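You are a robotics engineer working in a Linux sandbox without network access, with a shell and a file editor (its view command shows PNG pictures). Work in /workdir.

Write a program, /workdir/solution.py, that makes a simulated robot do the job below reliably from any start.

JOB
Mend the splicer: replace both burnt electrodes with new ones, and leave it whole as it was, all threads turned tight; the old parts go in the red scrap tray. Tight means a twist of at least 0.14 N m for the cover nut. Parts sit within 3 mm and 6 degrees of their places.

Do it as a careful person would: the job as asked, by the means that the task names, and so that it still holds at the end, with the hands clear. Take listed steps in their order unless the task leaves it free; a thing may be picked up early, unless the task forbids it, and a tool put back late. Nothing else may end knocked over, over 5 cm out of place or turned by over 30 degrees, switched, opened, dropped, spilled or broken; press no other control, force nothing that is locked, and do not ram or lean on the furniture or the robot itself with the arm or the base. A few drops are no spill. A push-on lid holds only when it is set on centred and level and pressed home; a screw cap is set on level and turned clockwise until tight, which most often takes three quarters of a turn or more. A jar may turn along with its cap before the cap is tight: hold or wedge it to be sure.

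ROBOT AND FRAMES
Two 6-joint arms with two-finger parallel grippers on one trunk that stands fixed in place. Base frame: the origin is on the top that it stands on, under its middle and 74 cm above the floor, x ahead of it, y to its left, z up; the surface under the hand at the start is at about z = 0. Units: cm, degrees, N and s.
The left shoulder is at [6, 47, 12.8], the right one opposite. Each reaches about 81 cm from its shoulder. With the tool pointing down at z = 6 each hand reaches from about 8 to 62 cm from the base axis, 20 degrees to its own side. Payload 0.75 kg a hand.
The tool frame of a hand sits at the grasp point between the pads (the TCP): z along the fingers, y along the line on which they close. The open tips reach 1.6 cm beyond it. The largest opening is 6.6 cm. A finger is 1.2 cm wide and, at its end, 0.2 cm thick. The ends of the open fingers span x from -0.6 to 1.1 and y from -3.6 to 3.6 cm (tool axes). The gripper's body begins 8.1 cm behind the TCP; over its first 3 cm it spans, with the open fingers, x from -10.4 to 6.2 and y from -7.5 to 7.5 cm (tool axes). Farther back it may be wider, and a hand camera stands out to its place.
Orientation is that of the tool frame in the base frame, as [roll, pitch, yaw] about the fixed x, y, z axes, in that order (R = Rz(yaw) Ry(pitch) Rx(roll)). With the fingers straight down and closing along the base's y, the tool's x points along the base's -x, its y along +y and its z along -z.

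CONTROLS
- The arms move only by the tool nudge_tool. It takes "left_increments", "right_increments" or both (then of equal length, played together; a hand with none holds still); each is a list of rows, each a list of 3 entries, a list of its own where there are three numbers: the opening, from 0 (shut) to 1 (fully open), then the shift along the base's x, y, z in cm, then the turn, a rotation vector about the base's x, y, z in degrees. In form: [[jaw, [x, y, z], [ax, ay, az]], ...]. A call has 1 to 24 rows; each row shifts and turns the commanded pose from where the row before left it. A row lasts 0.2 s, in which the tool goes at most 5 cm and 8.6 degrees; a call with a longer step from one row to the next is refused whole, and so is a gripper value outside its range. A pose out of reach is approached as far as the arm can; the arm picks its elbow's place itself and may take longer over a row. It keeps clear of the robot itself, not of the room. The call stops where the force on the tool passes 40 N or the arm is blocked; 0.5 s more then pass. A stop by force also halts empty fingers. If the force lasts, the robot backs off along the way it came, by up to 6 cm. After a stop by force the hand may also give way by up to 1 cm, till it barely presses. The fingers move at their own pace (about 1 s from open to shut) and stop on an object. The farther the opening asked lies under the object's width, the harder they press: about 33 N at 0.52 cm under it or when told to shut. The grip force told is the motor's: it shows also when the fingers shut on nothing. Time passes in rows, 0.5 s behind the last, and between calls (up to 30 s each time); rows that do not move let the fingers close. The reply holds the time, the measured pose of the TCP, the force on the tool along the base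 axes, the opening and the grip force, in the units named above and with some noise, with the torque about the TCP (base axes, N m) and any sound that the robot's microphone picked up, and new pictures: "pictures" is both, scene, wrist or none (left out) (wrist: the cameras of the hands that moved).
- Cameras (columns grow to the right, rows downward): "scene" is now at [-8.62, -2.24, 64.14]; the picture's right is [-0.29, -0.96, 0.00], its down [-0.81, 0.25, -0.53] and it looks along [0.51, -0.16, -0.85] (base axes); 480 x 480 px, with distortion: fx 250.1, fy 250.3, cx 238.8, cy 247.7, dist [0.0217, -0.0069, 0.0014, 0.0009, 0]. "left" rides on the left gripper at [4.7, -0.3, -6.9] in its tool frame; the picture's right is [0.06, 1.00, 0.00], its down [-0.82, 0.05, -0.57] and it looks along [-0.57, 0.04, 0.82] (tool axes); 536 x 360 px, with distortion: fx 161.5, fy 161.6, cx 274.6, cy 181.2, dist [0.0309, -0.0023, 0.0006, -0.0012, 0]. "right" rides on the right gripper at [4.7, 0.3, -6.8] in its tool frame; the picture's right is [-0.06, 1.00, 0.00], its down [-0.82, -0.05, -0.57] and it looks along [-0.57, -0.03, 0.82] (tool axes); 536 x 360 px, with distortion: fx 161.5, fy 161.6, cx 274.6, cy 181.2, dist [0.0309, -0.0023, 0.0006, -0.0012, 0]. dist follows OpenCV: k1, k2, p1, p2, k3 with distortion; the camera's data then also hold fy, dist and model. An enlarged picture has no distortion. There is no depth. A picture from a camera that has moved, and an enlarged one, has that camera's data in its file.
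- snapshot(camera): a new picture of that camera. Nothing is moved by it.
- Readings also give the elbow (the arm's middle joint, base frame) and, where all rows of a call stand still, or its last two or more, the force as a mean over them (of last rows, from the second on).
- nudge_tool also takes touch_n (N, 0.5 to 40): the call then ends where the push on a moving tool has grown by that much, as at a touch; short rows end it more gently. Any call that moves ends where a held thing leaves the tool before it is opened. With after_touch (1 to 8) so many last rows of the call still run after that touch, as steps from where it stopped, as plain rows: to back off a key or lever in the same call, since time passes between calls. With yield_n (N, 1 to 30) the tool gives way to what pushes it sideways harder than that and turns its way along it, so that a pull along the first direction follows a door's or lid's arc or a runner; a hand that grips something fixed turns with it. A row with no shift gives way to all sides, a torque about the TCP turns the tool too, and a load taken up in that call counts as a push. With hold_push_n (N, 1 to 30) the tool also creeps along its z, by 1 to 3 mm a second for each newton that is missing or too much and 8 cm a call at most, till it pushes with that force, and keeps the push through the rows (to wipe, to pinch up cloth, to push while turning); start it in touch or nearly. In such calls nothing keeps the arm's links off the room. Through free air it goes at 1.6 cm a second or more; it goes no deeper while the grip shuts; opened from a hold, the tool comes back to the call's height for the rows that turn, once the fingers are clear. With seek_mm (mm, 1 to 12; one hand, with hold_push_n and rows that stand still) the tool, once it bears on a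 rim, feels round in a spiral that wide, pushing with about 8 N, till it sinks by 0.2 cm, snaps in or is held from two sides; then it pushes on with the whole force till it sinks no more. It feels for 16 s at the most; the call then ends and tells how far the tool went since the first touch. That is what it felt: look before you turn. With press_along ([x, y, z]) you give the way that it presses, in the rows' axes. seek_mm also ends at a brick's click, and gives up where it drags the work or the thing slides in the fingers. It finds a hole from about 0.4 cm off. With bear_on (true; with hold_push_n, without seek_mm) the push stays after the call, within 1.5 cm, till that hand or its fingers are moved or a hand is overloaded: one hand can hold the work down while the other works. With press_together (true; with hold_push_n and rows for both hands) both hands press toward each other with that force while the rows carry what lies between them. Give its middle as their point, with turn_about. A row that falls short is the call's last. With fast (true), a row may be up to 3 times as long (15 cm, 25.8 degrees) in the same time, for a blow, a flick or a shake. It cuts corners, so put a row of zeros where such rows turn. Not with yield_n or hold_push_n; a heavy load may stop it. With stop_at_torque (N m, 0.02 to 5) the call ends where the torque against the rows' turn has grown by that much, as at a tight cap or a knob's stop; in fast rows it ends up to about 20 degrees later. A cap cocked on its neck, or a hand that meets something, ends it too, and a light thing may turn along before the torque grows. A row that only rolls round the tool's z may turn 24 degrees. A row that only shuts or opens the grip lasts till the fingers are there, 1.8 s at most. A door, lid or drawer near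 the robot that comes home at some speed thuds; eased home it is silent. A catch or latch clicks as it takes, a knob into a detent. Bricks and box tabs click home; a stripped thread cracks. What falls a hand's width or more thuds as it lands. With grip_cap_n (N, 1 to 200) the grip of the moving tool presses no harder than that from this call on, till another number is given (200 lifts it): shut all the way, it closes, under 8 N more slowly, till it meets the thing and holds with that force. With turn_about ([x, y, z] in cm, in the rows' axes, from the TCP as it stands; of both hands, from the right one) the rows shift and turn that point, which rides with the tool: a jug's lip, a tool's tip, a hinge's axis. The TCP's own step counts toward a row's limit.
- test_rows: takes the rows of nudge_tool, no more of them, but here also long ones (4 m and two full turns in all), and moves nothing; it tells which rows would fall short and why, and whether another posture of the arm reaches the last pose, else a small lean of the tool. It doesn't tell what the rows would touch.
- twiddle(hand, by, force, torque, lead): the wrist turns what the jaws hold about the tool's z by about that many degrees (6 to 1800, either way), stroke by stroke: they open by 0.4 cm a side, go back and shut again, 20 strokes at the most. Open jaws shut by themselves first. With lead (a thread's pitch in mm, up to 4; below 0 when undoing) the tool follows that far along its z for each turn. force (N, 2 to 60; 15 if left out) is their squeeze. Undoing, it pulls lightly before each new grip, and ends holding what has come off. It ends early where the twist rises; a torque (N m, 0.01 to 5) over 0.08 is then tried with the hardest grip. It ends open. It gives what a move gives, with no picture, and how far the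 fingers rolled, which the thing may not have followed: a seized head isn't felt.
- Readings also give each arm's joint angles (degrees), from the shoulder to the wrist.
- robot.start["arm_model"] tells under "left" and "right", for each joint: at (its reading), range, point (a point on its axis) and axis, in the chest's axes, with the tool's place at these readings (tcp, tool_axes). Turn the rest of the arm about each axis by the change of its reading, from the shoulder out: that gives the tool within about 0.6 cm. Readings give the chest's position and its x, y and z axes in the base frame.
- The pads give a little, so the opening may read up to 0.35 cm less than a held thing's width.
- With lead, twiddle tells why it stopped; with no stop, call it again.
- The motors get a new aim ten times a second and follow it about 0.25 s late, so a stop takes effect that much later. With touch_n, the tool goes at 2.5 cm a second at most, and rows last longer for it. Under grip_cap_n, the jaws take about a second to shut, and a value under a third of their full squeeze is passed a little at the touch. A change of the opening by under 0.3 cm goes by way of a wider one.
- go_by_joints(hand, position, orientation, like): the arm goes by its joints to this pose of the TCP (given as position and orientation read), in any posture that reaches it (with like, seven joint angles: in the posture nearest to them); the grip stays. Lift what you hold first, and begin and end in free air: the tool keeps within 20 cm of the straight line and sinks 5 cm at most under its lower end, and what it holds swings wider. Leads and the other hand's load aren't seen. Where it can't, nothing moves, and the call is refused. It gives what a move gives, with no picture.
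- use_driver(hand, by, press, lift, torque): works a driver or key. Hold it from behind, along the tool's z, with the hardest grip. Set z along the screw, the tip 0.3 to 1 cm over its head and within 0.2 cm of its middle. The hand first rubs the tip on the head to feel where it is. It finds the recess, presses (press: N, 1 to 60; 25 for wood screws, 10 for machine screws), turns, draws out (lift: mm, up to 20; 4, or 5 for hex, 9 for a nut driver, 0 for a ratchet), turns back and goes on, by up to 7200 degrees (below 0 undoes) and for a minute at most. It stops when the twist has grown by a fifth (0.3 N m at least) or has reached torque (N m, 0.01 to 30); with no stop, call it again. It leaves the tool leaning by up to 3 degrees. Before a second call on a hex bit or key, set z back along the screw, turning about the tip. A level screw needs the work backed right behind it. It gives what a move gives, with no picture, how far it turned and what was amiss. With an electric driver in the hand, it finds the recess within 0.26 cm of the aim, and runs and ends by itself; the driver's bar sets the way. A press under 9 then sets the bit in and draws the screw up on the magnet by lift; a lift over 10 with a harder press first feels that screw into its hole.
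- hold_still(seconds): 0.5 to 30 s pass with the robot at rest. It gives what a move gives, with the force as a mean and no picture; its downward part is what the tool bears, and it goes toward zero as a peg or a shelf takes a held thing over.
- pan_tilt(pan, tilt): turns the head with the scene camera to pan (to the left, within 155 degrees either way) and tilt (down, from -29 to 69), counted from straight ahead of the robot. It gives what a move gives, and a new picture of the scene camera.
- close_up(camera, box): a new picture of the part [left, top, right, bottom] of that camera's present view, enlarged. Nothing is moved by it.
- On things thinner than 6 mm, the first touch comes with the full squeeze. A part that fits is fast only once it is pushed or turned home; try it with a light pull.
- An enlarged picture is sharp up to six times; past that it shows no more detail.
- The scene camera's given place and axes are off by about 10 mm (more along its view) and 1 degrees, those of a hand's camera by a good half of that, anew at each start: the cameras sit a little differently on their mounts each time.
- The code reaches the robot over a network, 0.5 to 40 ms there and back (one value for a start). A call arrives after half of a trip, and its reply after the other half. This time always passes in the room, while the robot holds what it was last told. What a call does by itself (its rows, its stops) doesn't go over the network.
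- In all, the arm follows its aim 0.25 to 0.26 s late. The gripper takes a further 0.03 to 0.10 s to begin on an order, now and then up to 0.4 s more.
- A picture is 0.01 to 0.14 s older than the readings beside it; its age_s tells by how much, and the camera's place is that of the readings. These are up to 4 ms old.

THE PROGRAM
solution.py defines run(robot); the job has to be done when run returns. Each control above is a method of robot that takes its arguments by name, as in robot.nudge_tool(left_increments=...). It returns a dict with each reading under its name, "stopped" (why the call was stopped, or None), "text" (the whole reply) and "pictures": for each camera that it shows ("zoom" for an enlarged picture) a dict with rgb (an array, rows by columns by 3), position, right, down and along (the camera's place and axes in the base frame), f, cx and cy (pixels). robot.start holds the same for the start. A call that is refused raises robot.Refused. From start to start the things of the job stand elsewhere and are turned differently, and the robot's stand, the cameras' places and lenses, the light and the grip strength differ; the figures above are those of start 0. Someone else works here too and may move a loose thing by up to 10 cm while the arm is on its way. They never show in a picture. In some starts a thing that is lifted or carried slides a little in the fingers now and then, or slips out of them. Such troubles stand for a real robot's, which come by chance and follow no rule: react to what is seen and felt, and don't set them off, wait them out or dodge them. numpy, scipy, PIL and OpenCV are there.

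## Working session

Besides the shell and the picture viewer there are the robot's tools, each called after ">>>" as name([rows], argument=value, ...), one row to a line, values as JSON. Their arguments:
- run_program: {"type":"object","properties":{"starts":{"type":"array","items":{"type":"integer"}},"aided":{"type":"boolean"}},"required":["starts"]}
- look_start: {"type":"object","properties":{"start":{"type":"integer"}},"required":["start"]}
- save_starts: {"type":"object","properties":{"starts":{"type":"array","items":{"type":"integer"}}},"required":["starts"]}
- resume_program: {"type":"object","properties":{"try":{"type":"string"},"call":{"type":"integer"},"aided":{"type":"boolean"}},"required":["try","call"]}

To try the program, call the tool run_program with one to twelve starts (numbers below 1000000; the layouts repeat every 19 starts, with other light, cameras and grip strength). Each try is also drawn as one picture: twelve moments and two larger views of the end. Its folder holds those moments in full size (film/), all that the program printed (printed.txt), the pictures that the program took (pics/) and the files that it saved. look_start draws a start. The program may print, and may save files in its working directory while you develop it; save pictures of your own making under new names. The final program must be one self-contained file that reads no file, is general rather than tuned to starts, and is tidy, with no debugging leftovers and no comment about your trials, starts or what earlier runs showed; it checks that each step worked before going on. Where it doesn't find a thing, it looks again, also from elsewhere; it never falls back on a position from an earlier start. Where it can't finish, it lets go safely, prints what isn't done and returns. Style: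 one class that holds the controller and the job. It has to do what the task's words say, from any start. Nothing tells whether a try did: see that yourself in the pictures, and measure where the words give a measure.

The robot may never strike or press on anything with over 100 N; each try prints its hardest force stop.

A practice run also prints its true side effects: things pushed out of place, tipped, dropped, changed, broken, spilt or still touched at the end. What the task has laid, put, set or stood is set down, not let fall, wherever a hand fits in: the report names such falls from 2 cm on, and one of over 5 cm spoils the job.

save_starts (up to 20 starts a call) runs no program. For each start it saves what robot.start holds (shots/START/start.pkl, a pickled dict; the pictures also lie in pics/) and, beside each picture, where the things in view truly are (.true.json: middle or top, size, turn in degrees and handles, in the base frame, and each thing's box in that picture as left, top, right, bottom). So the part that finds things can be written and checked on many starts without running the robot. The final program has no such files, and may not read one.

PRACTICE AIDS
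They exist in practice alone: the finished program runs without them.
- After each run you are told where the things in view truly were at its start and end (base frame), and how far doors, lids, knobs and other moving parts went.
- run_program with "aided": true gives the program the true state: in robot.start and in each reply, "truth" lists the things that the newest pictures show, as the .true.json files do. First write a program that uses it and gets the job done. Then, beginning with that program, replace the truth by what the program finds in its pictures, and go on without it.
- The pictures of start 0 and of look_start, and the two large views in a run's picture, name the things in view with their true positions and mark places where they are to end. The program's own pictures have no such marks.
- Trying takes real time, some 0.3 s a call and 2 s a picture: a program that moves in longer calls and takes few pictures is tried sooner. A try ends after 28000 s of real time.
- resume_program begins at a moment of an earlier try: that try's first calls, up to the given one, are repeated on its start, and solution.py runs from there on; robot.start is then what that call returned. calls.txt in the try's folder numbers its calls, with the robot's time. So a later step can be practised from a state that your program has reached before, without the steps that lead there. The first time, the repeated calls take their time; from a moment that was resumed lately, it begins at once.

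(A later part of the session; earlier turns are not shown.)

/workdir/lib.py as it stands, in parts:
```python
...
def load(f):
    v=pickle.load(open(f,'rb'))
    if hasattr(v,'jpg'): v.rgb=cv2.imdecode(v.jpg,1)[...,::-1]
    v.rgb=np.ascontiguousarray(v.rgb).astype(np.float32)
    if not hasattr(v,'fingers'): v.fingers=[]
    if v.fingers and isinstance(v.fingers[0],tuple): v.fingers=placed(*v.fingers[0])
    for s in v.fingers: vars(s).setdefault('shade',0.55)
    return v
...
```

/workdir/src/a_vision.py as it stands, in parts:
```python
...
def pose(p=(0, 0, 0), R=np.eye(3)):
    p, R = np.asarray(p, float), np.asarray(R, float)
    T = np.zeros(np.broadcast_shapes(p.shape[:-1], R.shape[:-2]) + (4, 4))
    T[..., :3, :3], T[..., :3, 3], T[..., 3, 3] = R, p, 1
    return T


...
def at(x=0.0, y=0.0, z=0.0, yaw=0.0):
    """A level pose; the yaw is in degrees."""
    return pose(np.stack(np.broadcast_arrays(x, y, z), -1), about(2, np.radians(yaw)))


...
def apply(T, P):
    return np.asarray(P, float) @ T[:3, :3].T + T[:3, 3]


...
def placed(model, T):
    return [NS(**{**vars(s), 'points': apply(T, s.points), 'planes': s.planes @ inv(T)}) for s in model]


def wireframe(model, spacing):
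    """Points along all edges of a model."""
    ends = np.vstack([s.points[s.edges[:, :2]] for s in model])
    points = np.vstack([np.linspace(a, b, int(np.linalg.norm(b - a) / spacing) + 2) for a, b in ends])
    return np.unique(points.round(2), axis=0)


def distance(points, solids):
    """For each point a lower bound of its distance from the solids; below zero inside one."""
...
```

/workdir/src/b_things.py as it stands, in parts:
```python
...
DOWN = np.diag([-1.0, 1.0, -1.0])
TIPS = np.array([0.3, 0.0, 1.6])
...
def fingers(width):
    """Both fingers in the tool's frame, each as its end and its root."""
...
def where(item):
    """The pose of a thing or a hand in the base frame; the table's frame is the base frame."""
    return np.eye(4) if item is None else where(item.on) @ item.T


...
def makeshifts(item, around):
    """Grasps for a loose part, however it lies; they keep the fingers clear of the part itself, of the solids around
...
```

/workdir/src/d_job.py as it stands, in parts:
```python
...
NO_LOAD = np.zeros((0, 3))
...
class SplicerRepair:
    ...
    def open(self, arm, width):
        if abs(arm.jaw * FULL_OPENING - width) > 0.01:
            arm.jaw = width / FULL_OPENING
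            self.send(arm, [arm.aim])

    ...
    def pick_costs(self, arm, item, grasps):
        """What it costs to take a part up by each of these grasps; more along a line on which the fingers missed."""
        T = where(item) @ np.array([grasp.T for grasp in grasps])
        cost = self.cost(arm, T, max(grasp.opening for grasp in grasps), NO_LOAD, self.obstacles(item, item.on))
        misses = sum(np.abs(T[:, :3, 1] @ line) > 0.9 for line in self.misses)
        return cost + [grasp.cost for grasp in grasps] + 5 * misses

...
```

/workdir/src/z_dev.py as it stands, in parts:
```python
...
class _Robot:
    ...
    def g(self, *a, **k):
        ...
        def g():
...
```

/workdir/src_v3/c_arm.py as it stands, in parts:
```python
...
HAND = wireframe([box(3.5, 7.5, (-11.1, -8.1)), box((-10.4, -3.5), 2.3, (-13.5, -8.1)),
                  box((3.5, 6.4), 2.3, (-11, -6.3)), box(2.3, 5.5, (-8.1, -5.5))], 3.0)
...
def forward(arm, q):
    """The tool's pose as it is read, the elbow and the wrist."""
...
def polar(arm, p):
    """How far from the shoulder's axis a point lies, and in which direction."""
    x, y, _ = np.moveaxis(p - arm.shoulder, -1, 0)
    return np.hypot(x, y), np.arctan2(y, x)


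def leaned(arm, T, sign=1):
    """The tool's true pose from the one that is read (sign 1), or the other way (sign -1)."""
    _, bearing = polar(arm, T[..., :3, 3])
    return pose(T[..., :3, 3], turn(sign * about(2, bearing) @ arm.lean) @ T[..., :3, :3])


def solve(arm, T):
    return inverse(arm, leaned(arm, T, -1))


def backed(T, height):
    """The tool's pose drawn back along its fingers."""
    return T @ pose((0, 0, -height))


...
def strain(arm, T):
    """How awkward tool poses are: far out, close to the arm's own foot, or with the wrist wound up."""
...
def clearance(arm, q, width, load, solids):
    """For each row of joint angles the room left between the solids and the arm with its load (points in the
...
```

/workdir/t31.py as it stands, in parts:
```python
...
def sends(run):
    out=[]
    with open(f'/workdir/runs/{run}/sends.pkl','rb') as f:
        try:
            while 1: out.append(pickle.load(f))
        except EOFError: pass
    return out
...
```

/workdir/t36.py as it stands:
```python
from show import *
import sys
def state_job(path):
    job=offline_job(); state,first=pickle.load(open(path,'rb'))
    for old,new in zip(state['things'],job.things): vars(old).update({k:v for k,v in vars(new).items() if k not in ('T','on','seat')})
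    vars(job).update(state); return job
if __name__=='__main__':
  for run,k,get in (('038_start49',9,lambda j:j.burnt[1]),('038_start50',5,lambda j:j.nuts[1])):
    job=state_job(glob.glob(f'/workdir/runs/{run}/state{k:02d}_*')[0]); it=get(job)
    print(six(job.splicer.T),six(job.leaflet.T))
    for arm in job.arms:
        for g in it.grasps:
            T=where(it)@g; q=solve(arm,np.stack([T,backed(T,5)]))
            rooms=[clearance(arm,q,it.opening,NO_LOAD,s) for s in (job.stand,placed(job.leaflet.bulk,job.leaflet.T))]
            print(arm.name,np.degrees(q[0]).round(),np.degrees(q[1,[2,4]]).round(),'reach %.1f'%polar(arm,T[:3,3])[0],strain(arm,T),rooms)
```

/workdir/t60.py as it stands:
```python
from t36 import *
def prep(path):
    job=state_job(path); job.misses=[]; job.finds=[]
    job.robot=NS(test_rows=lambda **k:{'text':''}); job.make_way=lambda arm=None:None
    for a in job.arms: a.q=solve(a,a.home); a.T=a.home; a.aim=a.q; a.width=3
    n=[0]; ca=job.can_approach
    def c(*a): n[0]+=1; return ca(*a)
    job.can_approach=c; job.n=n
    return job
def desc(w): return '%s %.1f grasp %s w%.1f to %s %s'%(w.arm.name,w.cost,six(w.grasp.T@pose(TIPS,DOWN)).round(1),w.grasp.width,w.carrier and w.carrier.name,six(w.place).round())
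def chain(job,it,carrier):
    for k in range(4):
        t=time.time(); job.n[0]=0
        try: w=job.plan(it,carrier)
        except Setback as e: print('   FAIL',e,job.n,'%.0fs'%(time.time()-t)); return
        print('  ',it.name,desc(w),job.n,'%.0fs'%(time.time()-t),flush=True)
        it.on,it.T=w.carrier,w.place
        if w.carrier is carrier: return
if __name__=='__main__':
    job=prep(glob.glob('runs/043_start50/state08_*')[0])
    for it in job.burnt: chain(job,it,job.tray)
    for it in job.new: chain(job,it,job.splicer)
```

View /workdir/runs/044_start69/film.png

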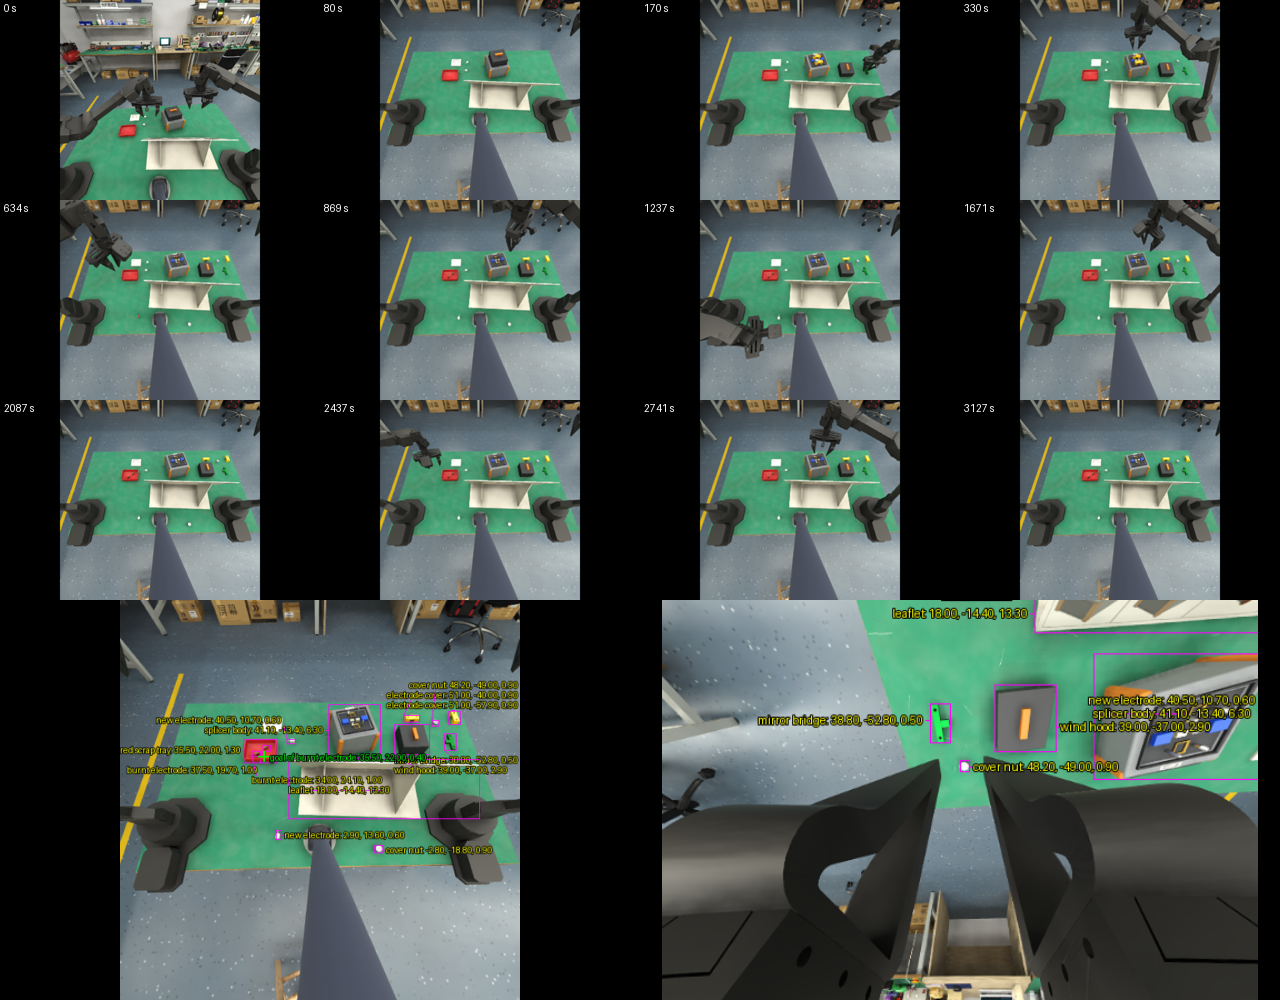

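```bash
cd /workdir && cat > t67.py <<'EOF'
from t60 import *
job=prep(glob.glob('runs/044_start69/state10_*')[0]); L,R=job.arms
print('leaf',six(job.leaflet.T),'lean',np.degrees(R.lean),np.degrees(L.lean),job.head_error)
S=[]
with open('runs/044_start69/sends.pkl','rb') as f:
    try:
        while 1: S.append(pickle.load(f))
    except EOFError: pass
true=placed(job.leaflet.bulk,at(17.4,-14.3,0,86))
def parts(q,solids,w=3.6):
    T,e,wr=forward(R,q); T=leaned(R,T)
    out={}
    for n,P in (('fing',apply(T,wireframe(fingers(w),1.))),('hand',apply(T,HAND)),('upper',np.linspace(R.shoulder,e,15)),('fore',np.linspace(e,wr,15)),('wrist',np.linspace(wr,backed(T,13)[:3,3],8))):
        d=distance(P,solids); out[n]='%.1f@%s'%(d.min(),P[d.argmin()].round())
    return out
for s in S:
    if s[0] in (691,664,456,455,466,465,462,552) or s[0] in (772,771):
        for tag,q in (('aim',s[4][-1]),('got',s[5])):
            print(s[0],s[1],tag,np.degrees(q).round(),forward(R,q)[0][:3,3]); print('   est',parts(q,placed(job.leaflet.bulk,job.leaflet.T))); print('   true',parts(q,true)); print('   mast',parts(q,job.stand[:2]))
EOF
python3 t67.py 2>&1 | cut -c1-230
```

```text
leaf [ 15.5 -14.5   0.    0.    0.   87. ] lean [-1.4   0.79  0.  ] [-2.52 -2.18  0.  ] [2.85 0.8  0.  ]
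456 right aim [93. 39. 69.  1. 46.  3.] [ 3.05 13.79  4.81]
   est {'fing': '5.0@[ 5. 12.  5.]', 'hand': '5.2@[ 5.  3. 12.]', 'upper': '3.9@[  5. -27.  29.]', 'fore': '4.3@[  5. -19.  31.]', 'wrist': '9.0@[ 3.  8. 17.]'}
   true {'fing': '4.9@[ 5. 13.  5.]', 'hand': '6.3@[5. 5. 8.]', 'upper': '4.9@[  5. -25.  31.]', 'fore': '5.0@[  5. -21.  32.]', 'wrist': '11.0@[ 3.  8. 17.]'}
   mast {'fing': '4.7@[-0. 11.  7.]', 'hand': '2.7@[-4.  6. 13.]', 'upper': '24.5@[  5. -30.  27.]', 'fore': '9.6@[ 4.  1. 24.]', 'wrist': '8.8@[ 3.  8. 17.]'}
456 right got [93. 40. 70.  1. 46.  2.] [ 2.98 13.29  3.87]
   est {'fing': '4.5@[ 5. 12.  4.]', 'hand': '5.0@[ 5.  3. 11.]', 'upper': '4.0@[  5. -27.  29.]', 'fore': '4.1@[  5. -19.  31.]', 'wrist': '8.8@[ 3.  8. 17.]'}
   true {'fing': '4.1@[ 6. 12.  4.]', 'hand': '6.1@[5. 5. 7.]', 'upper': '5.0@[  5. -25.  31.]', 'fore': '5.1@[  5. -21.  31.]', 'wrist': '10.8@[ 3.  8. 16.]'}
   mast {'fing': '4.3@[-0. 10.  6.]', 'hand': '2.3@[-4.  6. 13.]', 'upper': '24.4@[  5. -30.  27.]', 'fore': '9.3@[ 4.  1. 23.]', 'wrist': '8.3@[ 3.  8. 16.]'}
462 right aim [93. 40. 70.  1. 43.  3.] [ 2.97 13.94  4.17]
   est {'fing': '4.9@[ 7. 12.  5.]', 'hand': '5.1@[ 5.  3. 11.]', 'upper': '4.0@[  5. -27.  29.]', 'fore': '4.2@[  5. -19.  31.]', 'wrist': '8.9@[ 3.  8. 17.]'}
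   true {'fing': '4.6@[ 5. 12.  5.]', 'hand': '6.2@[5. 5. 7.]', 'upper': '5.0@[  5. -25.  31.]', 'fore': '5.1@[  5. -21.  31.]', 'wrist': '10.9@[ 3.  8. 16.]'}
   mast {'fing': '4.8@[-0. 11.  6.]', 'hand': '2.5@[1. 4. 9.]', 'upper': '24.4@[  5. -30.  27.]', 'fore': '9.2@[ 4.  1. 23.]', 'wrist': '8.4@[ 3.  8. 16.]'}
462 right got [93. 41. 70.  1. 44.  3.] [ 2.97 13.44  2.56]
   est {'fing': '4.0@[ 7. 11.  4.]', 'hand': '4.7@[ 5.  3. 10.]', 'upper': '3.8@[  5. -25.  30.]', 'fore': '4.3@[  5. -21.  31.]', 'wrist': '8.7@[ 3.  7. 16.]'}
   true {'fing': '3.8@[ 7. 11.  4.]', 'hand': '5.4@[5. 5. 6.]', 'upper': '5.1@[  5. -23.  32.]', 'fore': '5.1@[  5. -23.  32.]', 'wrist': '10.6@[ 3.  8. 14.]'}
   mast {'fing': '4.4@[-0. 10.  5.]', 'hand': '2.0@[1. 4. 8.]', 'upper': '24.1@[  5. -30.  26.]', 'fore': '8.8@[ 4.  1. 22.]', 'wrist': '7.8@[ 3.  8. 14.]'}
465 right aim [93. 31. 75. -0. 47.  4.] [ 2.96 11.47  9.24]
   est {'fing': '7.1@[ 5. 11.  7.]', 'hand': '4.7@[10. 10. 21.]', 'upper': '3.8@[  5. -32.  29.]', 'fore': '4.7@[  4. -12.  31.]', 'wrist': '7.9@[ 3.  2. 27.]'}
   true {'fing': '7.1@[ 5. 11.  7.]', 'hand': '4.5@[10.  3. 18.]', 'upper': '4.6@[  5. -31.  31.]', 'fore': '5.9@[  4. -16.  32.]', 'wrist': '9.8@[ 3.  2. 27.]'}
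   mast {'fing': '5.5@[ 1. 11.  8.]', 'hand': '1.1@[-5.  4. 18.]', 'upper': '26.4@[  5. -32.  29.]', 'fore': '10.4@[ 3.  0. 28.]', 'wrist': '9.3@[ 3.  6. 21.]'}
465 right got [93. 33. 75.  0. 47.  4.] [ 3.1  11.28  6.99]
   est {'fing': '4.9@[ 5. 11.  5.]', 'hand': '4.7@[ 5.  3. 10.]', 'upper': '3.5@[  5. -30.  30.]', 'fore': '4.7@[  4. -15.  31.]', 'wrist': '8.6@[ 4.  3. 25.]'}
   true {'fing': '4.9@[ 5. 11.  5.]', 'hand': '4.5@[11.  3. 16.]', 'upper': '4.9@[  5. -30.  30.]', 'fore': '5.4@[  5. -17.  32.]', 'wrist': '10.6@[ 4.  3. 25.]'}
   mast {'fing': '4.4@[ 1. 10.  7.]', 'hand': '0.9@[-4.  4. 16.]', 'upper': '25.9@[  5. -32.  28.]', 'fore': '10.0@[ 4.  1. 26.]', 'wrist': '8.7@[ 3.  6. 19.]'}
552 right aim [93. 41. 71. -0. 43.  2.] [ 2.9  13.49  2.18]
   est {'fing': '3.9@[ 5. 11.  4.]', 'hand': '4.6@[ 5.  3. 10.]', 'upper': '4.0@[  5. -25.  30.]', 'fore': '4.2@[  5. -21.  31.]', 'wrist': '8.8@[ 3.  8. 15.]'}
   true {'fing': '3.7@[ 7. 11.  4.]', 'hand': '5.0@[5. 5. 5.]', 'upper': '5.1@[  5. -23.  31.]', 'fore': '5.1@[  5. -23.  31.]', 'wrist': '10.6@[ 3.  8. 14.]'}
   mast {'fing': '4.4@[-0. 10.  5.]', 'hand': '1.9@[1. 4. 7.]', 'upper': '24.0@[  5. -30.  26.]', 'fore': '8.4@[ 3.  1. 22.]', 'wrist': '7.5@[ 3.  8. 14.]'}
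552 right got [93. 41. 70. -0. 43.  2.] [ 3.01 13.58  2.37]
   est {'fing': '4.0@[ 5. 11.  4.]', 'hand': '4.6@[ 5.  3. 10.]', 'upper': '3.9@[  5. -25.  30.]', 'fore': '4.2@[  5. -21.  31.]', 'wrist': '8.7@[ 3.  7. 16.]'}
   true {'fing': '3.9@[ 7. 11.  4.]', 'hand': '5.2@[5. 5. 5.]', 'upper': '5.0@[  5. -23.  31.]', 'fore': '5.0@[  5. -23.  31.]', 'wrist': '10.6@[ 3.  8. 14.]'}
   mast {'fing': '4.5@[-0. 11.  5.]', 'hand': '2.0@[1. 4. 8.]', 'upper': '24.0@[  5. -30.  26.]', 'fore': '8.6@[ 4.  1. 22.]', 'wrist': '7.7@[ 3.  8. 14.]'}
664 right aim [93. 33. 75.  0. 45.  3.] [ 2.99 11.61  7.24]
   est {'fing': '5.2@[ 5. 12.  5.]', 'hand': '4.8@[ 5.  3. 10.]', 'upper': '3.5@[  5. -30.  30.]', 'fore': '4.7@[  4. -13.  31.]', 'wrist': '8.7@[ 3.  3. 25.]'}
   true {'fing': '5.2@[ 5. 12.  5.]', 'hand': '4.7@[11.  4. 16.]', 'upper': '4.9@[  5. -30.  30.]', 'fore': '5.5@[  5. -18.  32.]', 'wrist': '10.6@[ 3.  3. 25.]'}
   mast {'fing': '4.6@[ 0. 10.  7.]', 'hand': '1.0@[-4.  4. 16.]', 'upper': '26.0@[  5. -32.  28.]', 'fore': '9.9@[ 4.  1. 26.]', 'wrist': '8.7@[ 3.  6. 19.]'}
664 right got [93. 34. 75.  1. 46.  3.] [ 3.12 11.47  6.87]
   est {'fing': '4.8@[ 5. 11.  5.]', 'hand': '4.6@[ 5.  3. 10.]', 'upper': '3.5@[  5. -30.  30.]', 'fore': '4.6@[  5. -15.  31.]', 'wrist': '8.6@[ 4.  3. 25.]'}
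   true {'fing': '4.8@[ 5. 11.  5.]', 'hand': '4.7@[11.  4. 15.]', 'upper': '4.9@[  5. -30.  30.]', 'fore': '5.4@[  5. -17.  32.]', 'wrist': '10.5@[ 4.  3. 25.]'}
   mast {'fing': '4.3@[ 0. 10.  7.]', 'hand': '1.0@[-4.  4. 16.]', 'upper': '25.9@[  5. -32.  28.]', 'fore': '10.0@[ 4.  1. 26.]', 'wrist': '8.8@[ 3.  6. 19.]'}
691 right aim [ 89.  52.  36.  12.  83. -62.] [ 3.14 13.27  7.9 ]
   est {'fing': '5.8@[ 3. 11.  6.]', 'hand': '5.2@[12. 11. 17.]', 'upper': '4.2@[  7. -20.  26.]', 'fore': '4.2@[  7. -20.  26.]', 'wrist': '4.7@[ 7. 10. 27.]'}
   true {'fing': '6.7@[ 3. 11.  7.]', 'hand': '7.3@[12. 11. 17.]', 'upper': '5.8@[  7. -20.  26.]', 'fore': '5.8@[  7. -20.  26.]', 'wrist': '6.8@[ 7. 10. 27.]'}
   mast {'fing': '5.5@[ 3. 10.  8.]', 'hand': '5.0@[-0.  6. 16.]', 'upper': '21.0@[  6. -25.  24.]', 'fore': '13.1@[ 7. -0. 27.]', 'wrist': '13.4@[ 6. 12. 21.]'}
691 right got [ 91.  50.  38.  12.  84. -62.] [ 0.98 12.46  9.39]
   est {'fing': '7.3@[ 0. 11.  8.]', 'hand': '6.4@[10. 10. 19.]', 'upper': '4.6@[  6. -20.  28.]', 'fore': '4.6@[  6. -20.  28.]', 'wrist': '6.0@[ 5. 10. 29.]'}
   true {'fing': '7.4@[ 2. 14.  8.]', 'hand': '7.3@[ 7.  6. 16.]', 'upper': '6.2@[  6. -20.  28.]', 'fore': '6.2@[  6. -20.  28.]', 'wrist': '8.1@[ 5. 10. 29.]'}
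   mast {'fing': '5.1@[ 0. 11.  8.]', 'hand': '3.6@[-2.  5. 17.]', 'upper': '21.8@[  6. -20.  28.]', 'fore': '12.3@[ 5. -1. 28.]', 'wrist': '11.8@[ 3. 11. 22.]'}
771 right aim [ 89.  52.  36.  12.  83. -62.] [ 3.17 13.25  7.9 ]
   est {'fing': '5.8@[ 3. 11.  6.]', 'hand': '5.2@[12. 11. 17.]', 'upper': '4.2@[  7. -20.  26.]', 'fore': '4.2@[  7. -20.  26.]', 'wrist': '4.7@[ 7. 10. 27.]'}
   true {'fing': '6.7@[ 3. 11.  7.]', 'hand': '7.3@[12. 11. 17.]', 'upper': '5.8@[  7. -20.  26.]', 'fore': '5.8@[  7. -20.  26.]', 'wrist': '6.7@[ 7. 10. 27.]'}
   mast {'fing': '5.4@[ 3. 11.  7.]', 'hand': '5.0@[-0.  6. 16.]', 'upper': '21.0@[  6. -25.  24.]', 'fore': '13.2@[ 7. -0. 27.]', 'wrist': '13.4@[ 6. 12. 21.]'}
771 right got [ 91.  52.  37.  12.  84. -61.] [ 0.75 12.68  7.65]
   est {'fing': '6.7@[ 0. 11.  7.]', 'hand': '7.4@[ 9. 11. 17.]', 'upper': '5.2@[  5. -20.  27.]', 'fore': '5.2@[  5. -20.  27.]', 'wrist': '6.9@[ 5. 10. 27.]'}
   true {'fing': '6.9@[ 3. 14.  7.]', 'hand': '7.4@[ 7.  7. 17.]', 'upper': '6.8@[  5. -20.  27.]', 'fore': '6.8@[  5. -20.  27.]', 'wrist': '8.9@[ 5. 10. 27.]'}
   mast {'fing': '4.3@[ 0. 10.  7.]', 'hand': '3.7@[-2.  6. 16.]', 'upper': '21.1@[  5. -20.  27.]', 'fore': '11.5@[ 5. -0. 27.]', 'wrist': '11.6@[ 3. 11. 20.]'}
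```

```bash
cd /workdir && cat > t68.py <<'EOF'
from t60 import *
job=prep(glob.glob('runs/044_start78/state10_*')[0]); L,R=job.arms; it=job.new[0]
print(six(where(it)),R.shoulder,np.degrees(R.lean),job.head_error)
for T in (it.T.copy(),at(6.9,-35,0,37+180),at(7.45,-35.6,0,-144.8)):
    it.T=T; print(six(T))
    G=makeshifts(it,[]); W=where(it)@np.array([g.T for g in G]); st=strain(R,W)
    q=solve(R,W); pl=clearance(R,q,3.,NO_LOAD,job.stand)
    body=polar(R,backed(W,8.1)[:,:3,3])[0]
    c=job.pick_costs(R,it,G)
    for k in np.argsort(st+[g.cost for g in G])[:14]: print('  ',six(G[k].T@pose(TIPS,DOWN)).round(1),G[k].width,G[k].opening,'gc %.1f strain %.1f body %.1f plate %.2f cost %.1f'%(G[k].cost,st[k],body[k],pl[k],c[k]),np.degrees(q[k]).round())
EOF
python3 t68.py; grep "test_rows" runs/044_start78/log.txt | cut -c1-220 | head -5; cat runs/044_start78/calls.txt | sed -n '508,514p' | cut -c1-300
```

```text
[   8.05  -36.15    0.02   -0.03   -0.11 -142.44] [  6.   -46.99  12.8 ] [ 1.57 -1.31  0.  ] [-1.76 -0.01  0.  ]
[   8.05  -36.15    0.02   -0.03   -0.11 -142.44]
   [  -0.     0.     0.9   31.9   24.4 -101.3] 1.2 2.5 gc 7.6 strain 3.6 body 16.2 plate 0.02 cost inf [ 98.   0. 145. -10.  71.  -8.]
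   [  -0.     0.     0.9   31.9   24.4 -101.3] 1.2 3.2 gc 7.6 strain 3.6 body 16.2 plate 0.02 cost inf [ 98.   0. 145. -10.  71.  -8.]
   [  -0.    -0.     0.6   31.9   24.4 -101.3] 1.2 2.5 gc 8.0 strain 3.6 body 16.2 plate 0.02 cost inf [ 98.   1. 145. -10.  70.  -8.]
   [  -0.    -0.     0.6   31.9   24.4 -101.3] 1.2 3.2 gc 8.0 strain 3.6 body 16.2 plate 0.02 cost inf [ 98.   1. 145. -10.  70.  -8.]
   [ -0.   -0.    0.6  27.4  27.4 -86.9] 1.2 2.7 gc 6.9 strain 5.0 body 15.5 plate -0.30 cost inf [106.  -0. 147. -14.  69. -12.]
   [ -0.   -0.    0.6  27.4  27.4 -86.9] 1.2 2.0 gc 6.9 strain 5.0 body 15.5 plate -0.30 cost inf [106.  -0. 147. -14.  69. -12.]
   [  -0.     0.     0.9   36.4   21.  -115.6] 1.2 3.7 gc 9.5 strain 2.8 body 16.7 plate 0.41 cost inf [ 90.   1. 144.  -6.  71.  -4.]
   [  -0.     0.     0.9   36.4   21.  -115.6] 1.2 3.0 gc 9.5 strain 2.8 body 16.7 plate 0.41 cost inf [ 90.   1. 144.  -6.  71.  -4.]
   [  -0.    -0.     0.6   36.4   21.  -115.6] 1.2 3.0 gc 9.9 strain 2.8 body 16.7 plate 0.41 cost inf [ 90.   2. 144.  -6.  71.  -4.]
   [  -0.    -0.     0.6   36.4   21.  -115.6] 1.2 3.7 gc 9.9 strain 2.8 body 16.7 plate 0.41 cost inf [ 90.   2. 144.  -6.  71.  -4.]
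   [ -0.   -0.    0.6  32.8 -32.8  85.6] 1.2 2.0 gc 7.6 strain 5.4 body 15.9 plate -0.27 cost inf [107.   5. 145. -15.  73. 169.]
   [ -0.   -0.    0.6  32.8 -32.8  85.6] 1.2 2.7 gc 7.6 strain 5.4 body 15.9 plate -0.27 cost inf [107.   5. 145. -15.  73. 169.]
   [ -0.    0.    0.9  27.4  27.4 -86.9] 1.2 2.7 gc 8.1 strain 5.0 body 15.5 plate -0.19 cost inf [106.  -1. 147. -14.  69. -13.]
   [ -0.    0.    0.9  27.4  27.4 -86.9] 1.2 2.0 gc 8.1 strain 5.0 body 15.5 plate -0.19 cost inf [106.  -1. 147. -14.  69. -13.]
[   6.9  -35.     0.    -0.    -0.  -143. ]
   [  -0.    -0.     0.9   31.9   24.5 -101.3] 1.2 3.2 gc 7.6 strain 1.7 body 17.4 plate 1.18 cost 13.3 [100.   2. 142.  -8.  71.  -6.]
   [  -0.    -0.     0.9   31.9   24.5 -101.3] 1.2 2.5 gc 7.6 strain 1.7 body 17.4 plate 1.18 cost 13.3 [100.   2. 142.  -8.  71.  -6.]
   [ -0.   -0.    0.6  27.4  27.4 -86.9] 1.2 2.0 gc 6.9 strain 2.5 body 16.8 plate 0.86 cost 15.5 [108.   2. 144. -13.  70. -11.]
   [ -0.   -0.    0.6  27.4  27.4 -86.9] 1.2 2.7 gc 6.9 strain 2.5 body 16.8 plate 0.86 cost 15.5 [108.   2. 144. -13.  70. -11.]
   [  -0.    -0.     0.6   31.9   24.5 -101.3] 1.2 3.2 gc 8.0 strain 1.7 body 17.4 plate 1.18 cost 13.7 [100.   3. 143.  -8.  71.  -6.]
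   [  -0.    -0.     0.6   31.9   24.5 -101.3] 1.2 2.5 gc 8.0 strain 1.7 body 17.4 plate 1.18 cost 13.7 [100.   3. 143.  -8.  71.  -6.]
   [  -0.    -0.     0.6   22.    16.8 -103.3] 1.2 3.2 gc 5.8 strain 4.2 body 15.9 plate 1.14 cost 14.3 [ 98.  -7. 148.  -8.  64.  -9.]
   [  -0.    -0.     0.6   22.    16.8 -103.3] 1.2 2.5 gc 5.8 strain 4.2 body 15.9 plate 1.14 cost 14.3 [ 98.  -7. 148.  -8.  64.  -9.]
   [ -0.   -0.    0.9  27.4  27.4 -86.9] 1.2 2.7 gc 8.1 strain 2.5 body 16.8 plate 0.86 cost 16.7 [108.   1. 144. -13.  70. -11.]
   [ -0.   -0.    0.9  27.4  27.4 -86.9] 1.2 2.0 gc 8.1 strain 2.5 body 16.8 plate 0.86 cost 16.7 [108.   1. 144. -13.  70. -11.]
   [  -0.    -0.     0.9   36.5   21.  -115.6] 1.2 3.7 gc 9.5 strain 1.3 body 17.8 plate 1.57 cost 16.8 [ 92.   3. 141.  -4.  72.  -2.]
   [  -0.    -0.     0.9   36.5   21.  -115.6] 1.2 3.0 gc 9.5 strain 1.3 body 17.8 plate 1.57 cost 16.8 [ 92.   3. 141.  -4.  72.  -2.]
   [ -0.   -0.    0.6  32.9 -32.9  85.6] 1.2 2.0 gc 7.6 strain 3.2 body 17.2 plate 0.89 cost 16.7 [109.   7. 142. -13.  74. 171.]
   [ -0.   -0.    0.6  32.9 -32.9  85.6] 1.2 2.7 gc 7.6 strain 3.2 body 17.2 plate 0.89 cost 16.7 [109.   7. 142. -13.  74. 171.]
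[   7.45  -35.6     0.     -0.     -0.   -144.8 ]
   [   0.     0.     0.9   31.9   24.5 -101.3] 1.2 2.5 gc 7.6 strain 2.5 body 16.9 plate 0.63 cost 16.6 [ 98.   1. 144.  -8.  71.  -7.]
   [   0.     0.     0.9   31.9   24.5 -101.3] 1.2 3.2 gc 7.6 strain 2.5 body 16.9 plate 0.63 cost 16.6 [ 98.   1. 144.  -8.  71.  -7.]
   [  0.    0.    0.6  27.4  27.4 -86.9] 1.2 2.7 gc 6.8 strain 3.5 body 16.2 plate 0.30 cost inf [106.   1. 146. -13.  69. -11.]
   [  0.    0.    0.6  27.4  27.4 -86.9] 1.2 2.0 gc 6.8 strain 3.5 body 16.2 plate 0.30 cost inf [106.   1. 146. -13.  69. -11.]
   [   0.     0.     0.6   31.9   24.5 -101.3] 1.2 3.2 gc 8.0 strain 2.5 body 16.9 plate 0.63 cost 17.0 [ 98.   2. 144.  -8.  70.  -6.]
   [   0.     0.     0.6   31.9   24.5 -101.3] 1.2 2.5 gc 8.0 strain 2.5 body 16.9 plate 0.63 cost 17.0 [ 98.   2. 144.  -8.  70.  -6.]
   [   0.     0.     0.6   22.    16.8 -103.3] 1.2 2.5 gc 5.8 strain 5.4 body 15.3 plate 0.58 cost 18.0 [ 96.  -8. 149.  -8.  64.  -9.]
   [   0.     0.     0.6   22.    16.8 -103.3] 1.2 3.2 gc 5.8 strain 5.4 body 15.3 plate 0.58 cost 18.0 [ 96.  -8. 149.  -8.  64.  -9.]
   [   0.     0.     0.9   36.5   21.  -115.6] 1.2 3.7 gc 9.5 strain 2.0 body 17.2 plate 1.02 cost 19.7 [ 90.   2. 143.  -4.  72.  -2.]
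   [   0.     0.     0.9   36.5   21.  -115.6] 1.2 3.0 gc 9.5 strain 2.0 body 17.2 plate 1.02 cost 19.7 [ 90.   2. 143.  -4.  72.  -2.]
   [  0.    0.    0.9  27.4  27.4 -86.9] 1.2 2.0 gc 8.1 strain 3.5 body 16.2 plate 0.30 cost inf [106.   0. 146. -13.  70. -11.]
   [  0.    0.    0.9  27.4  27.4 -86.9] 1.2 2.7 gc 8.1 strain 3.5 body 16.2 plate 0.30 cost inf [106.   0. 146. -13.  70. -11.]
   [ -0.    0.    0.6  32.9 -32.9  85.6] 1.2 2.7 gc 7.6 strain 4.1 body 16.7 plate 0.33 cost 20.6 [107.   6. 143. -13.  74. 171.]
   [ -0.    0.    0.6  32.9 -32.9  85.6] 1.2 2.0 gc 7.6 strain 4.1 body 16.7 plate 0.33 cost 20.6 [107.   6. 143. -13.  74. 171.]
 512  682 1005   test_rows right hand would fall short: row 16 (row 16: the arm would meet the robot's body; short by 1.9 cm and 0.0 degrees; no clear posture reaches the last p
 561  735 1126   test_rows right hand would fall short: row 16 (row 16: the arm would meet the robot's body; short by 0.4 cm and 0.0 degrees; no clear posture reaches the last p
 564  735 1127   test_rows right hand would fall short: row 16 (row 16: the arm would meet the robot's body; short by 3.2 cm and 0.0 degrees; no clear posture reaches the last p
 567  735 1128   test_rows right hand would fall short: row 16 (row 16: the arm would meet the robot's body; short by 0.7 cm and 0.0 degrees; no clear posture reaches the last p
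 570  735 1129   test_rows right hand would fall short: row 16 (row 16: the arm would meet the robot's body; short by 1.3 cm and 0.0 degrees; no clear posture reaches the last p
508 683.7 s test_rows
509 683.8 s test_rows
510 684.3 s test_rows
511 684.3 s test_rows
512 684.4 s test_rows
513 685.4 s pan_tilt
514 685.5 s close_up
```

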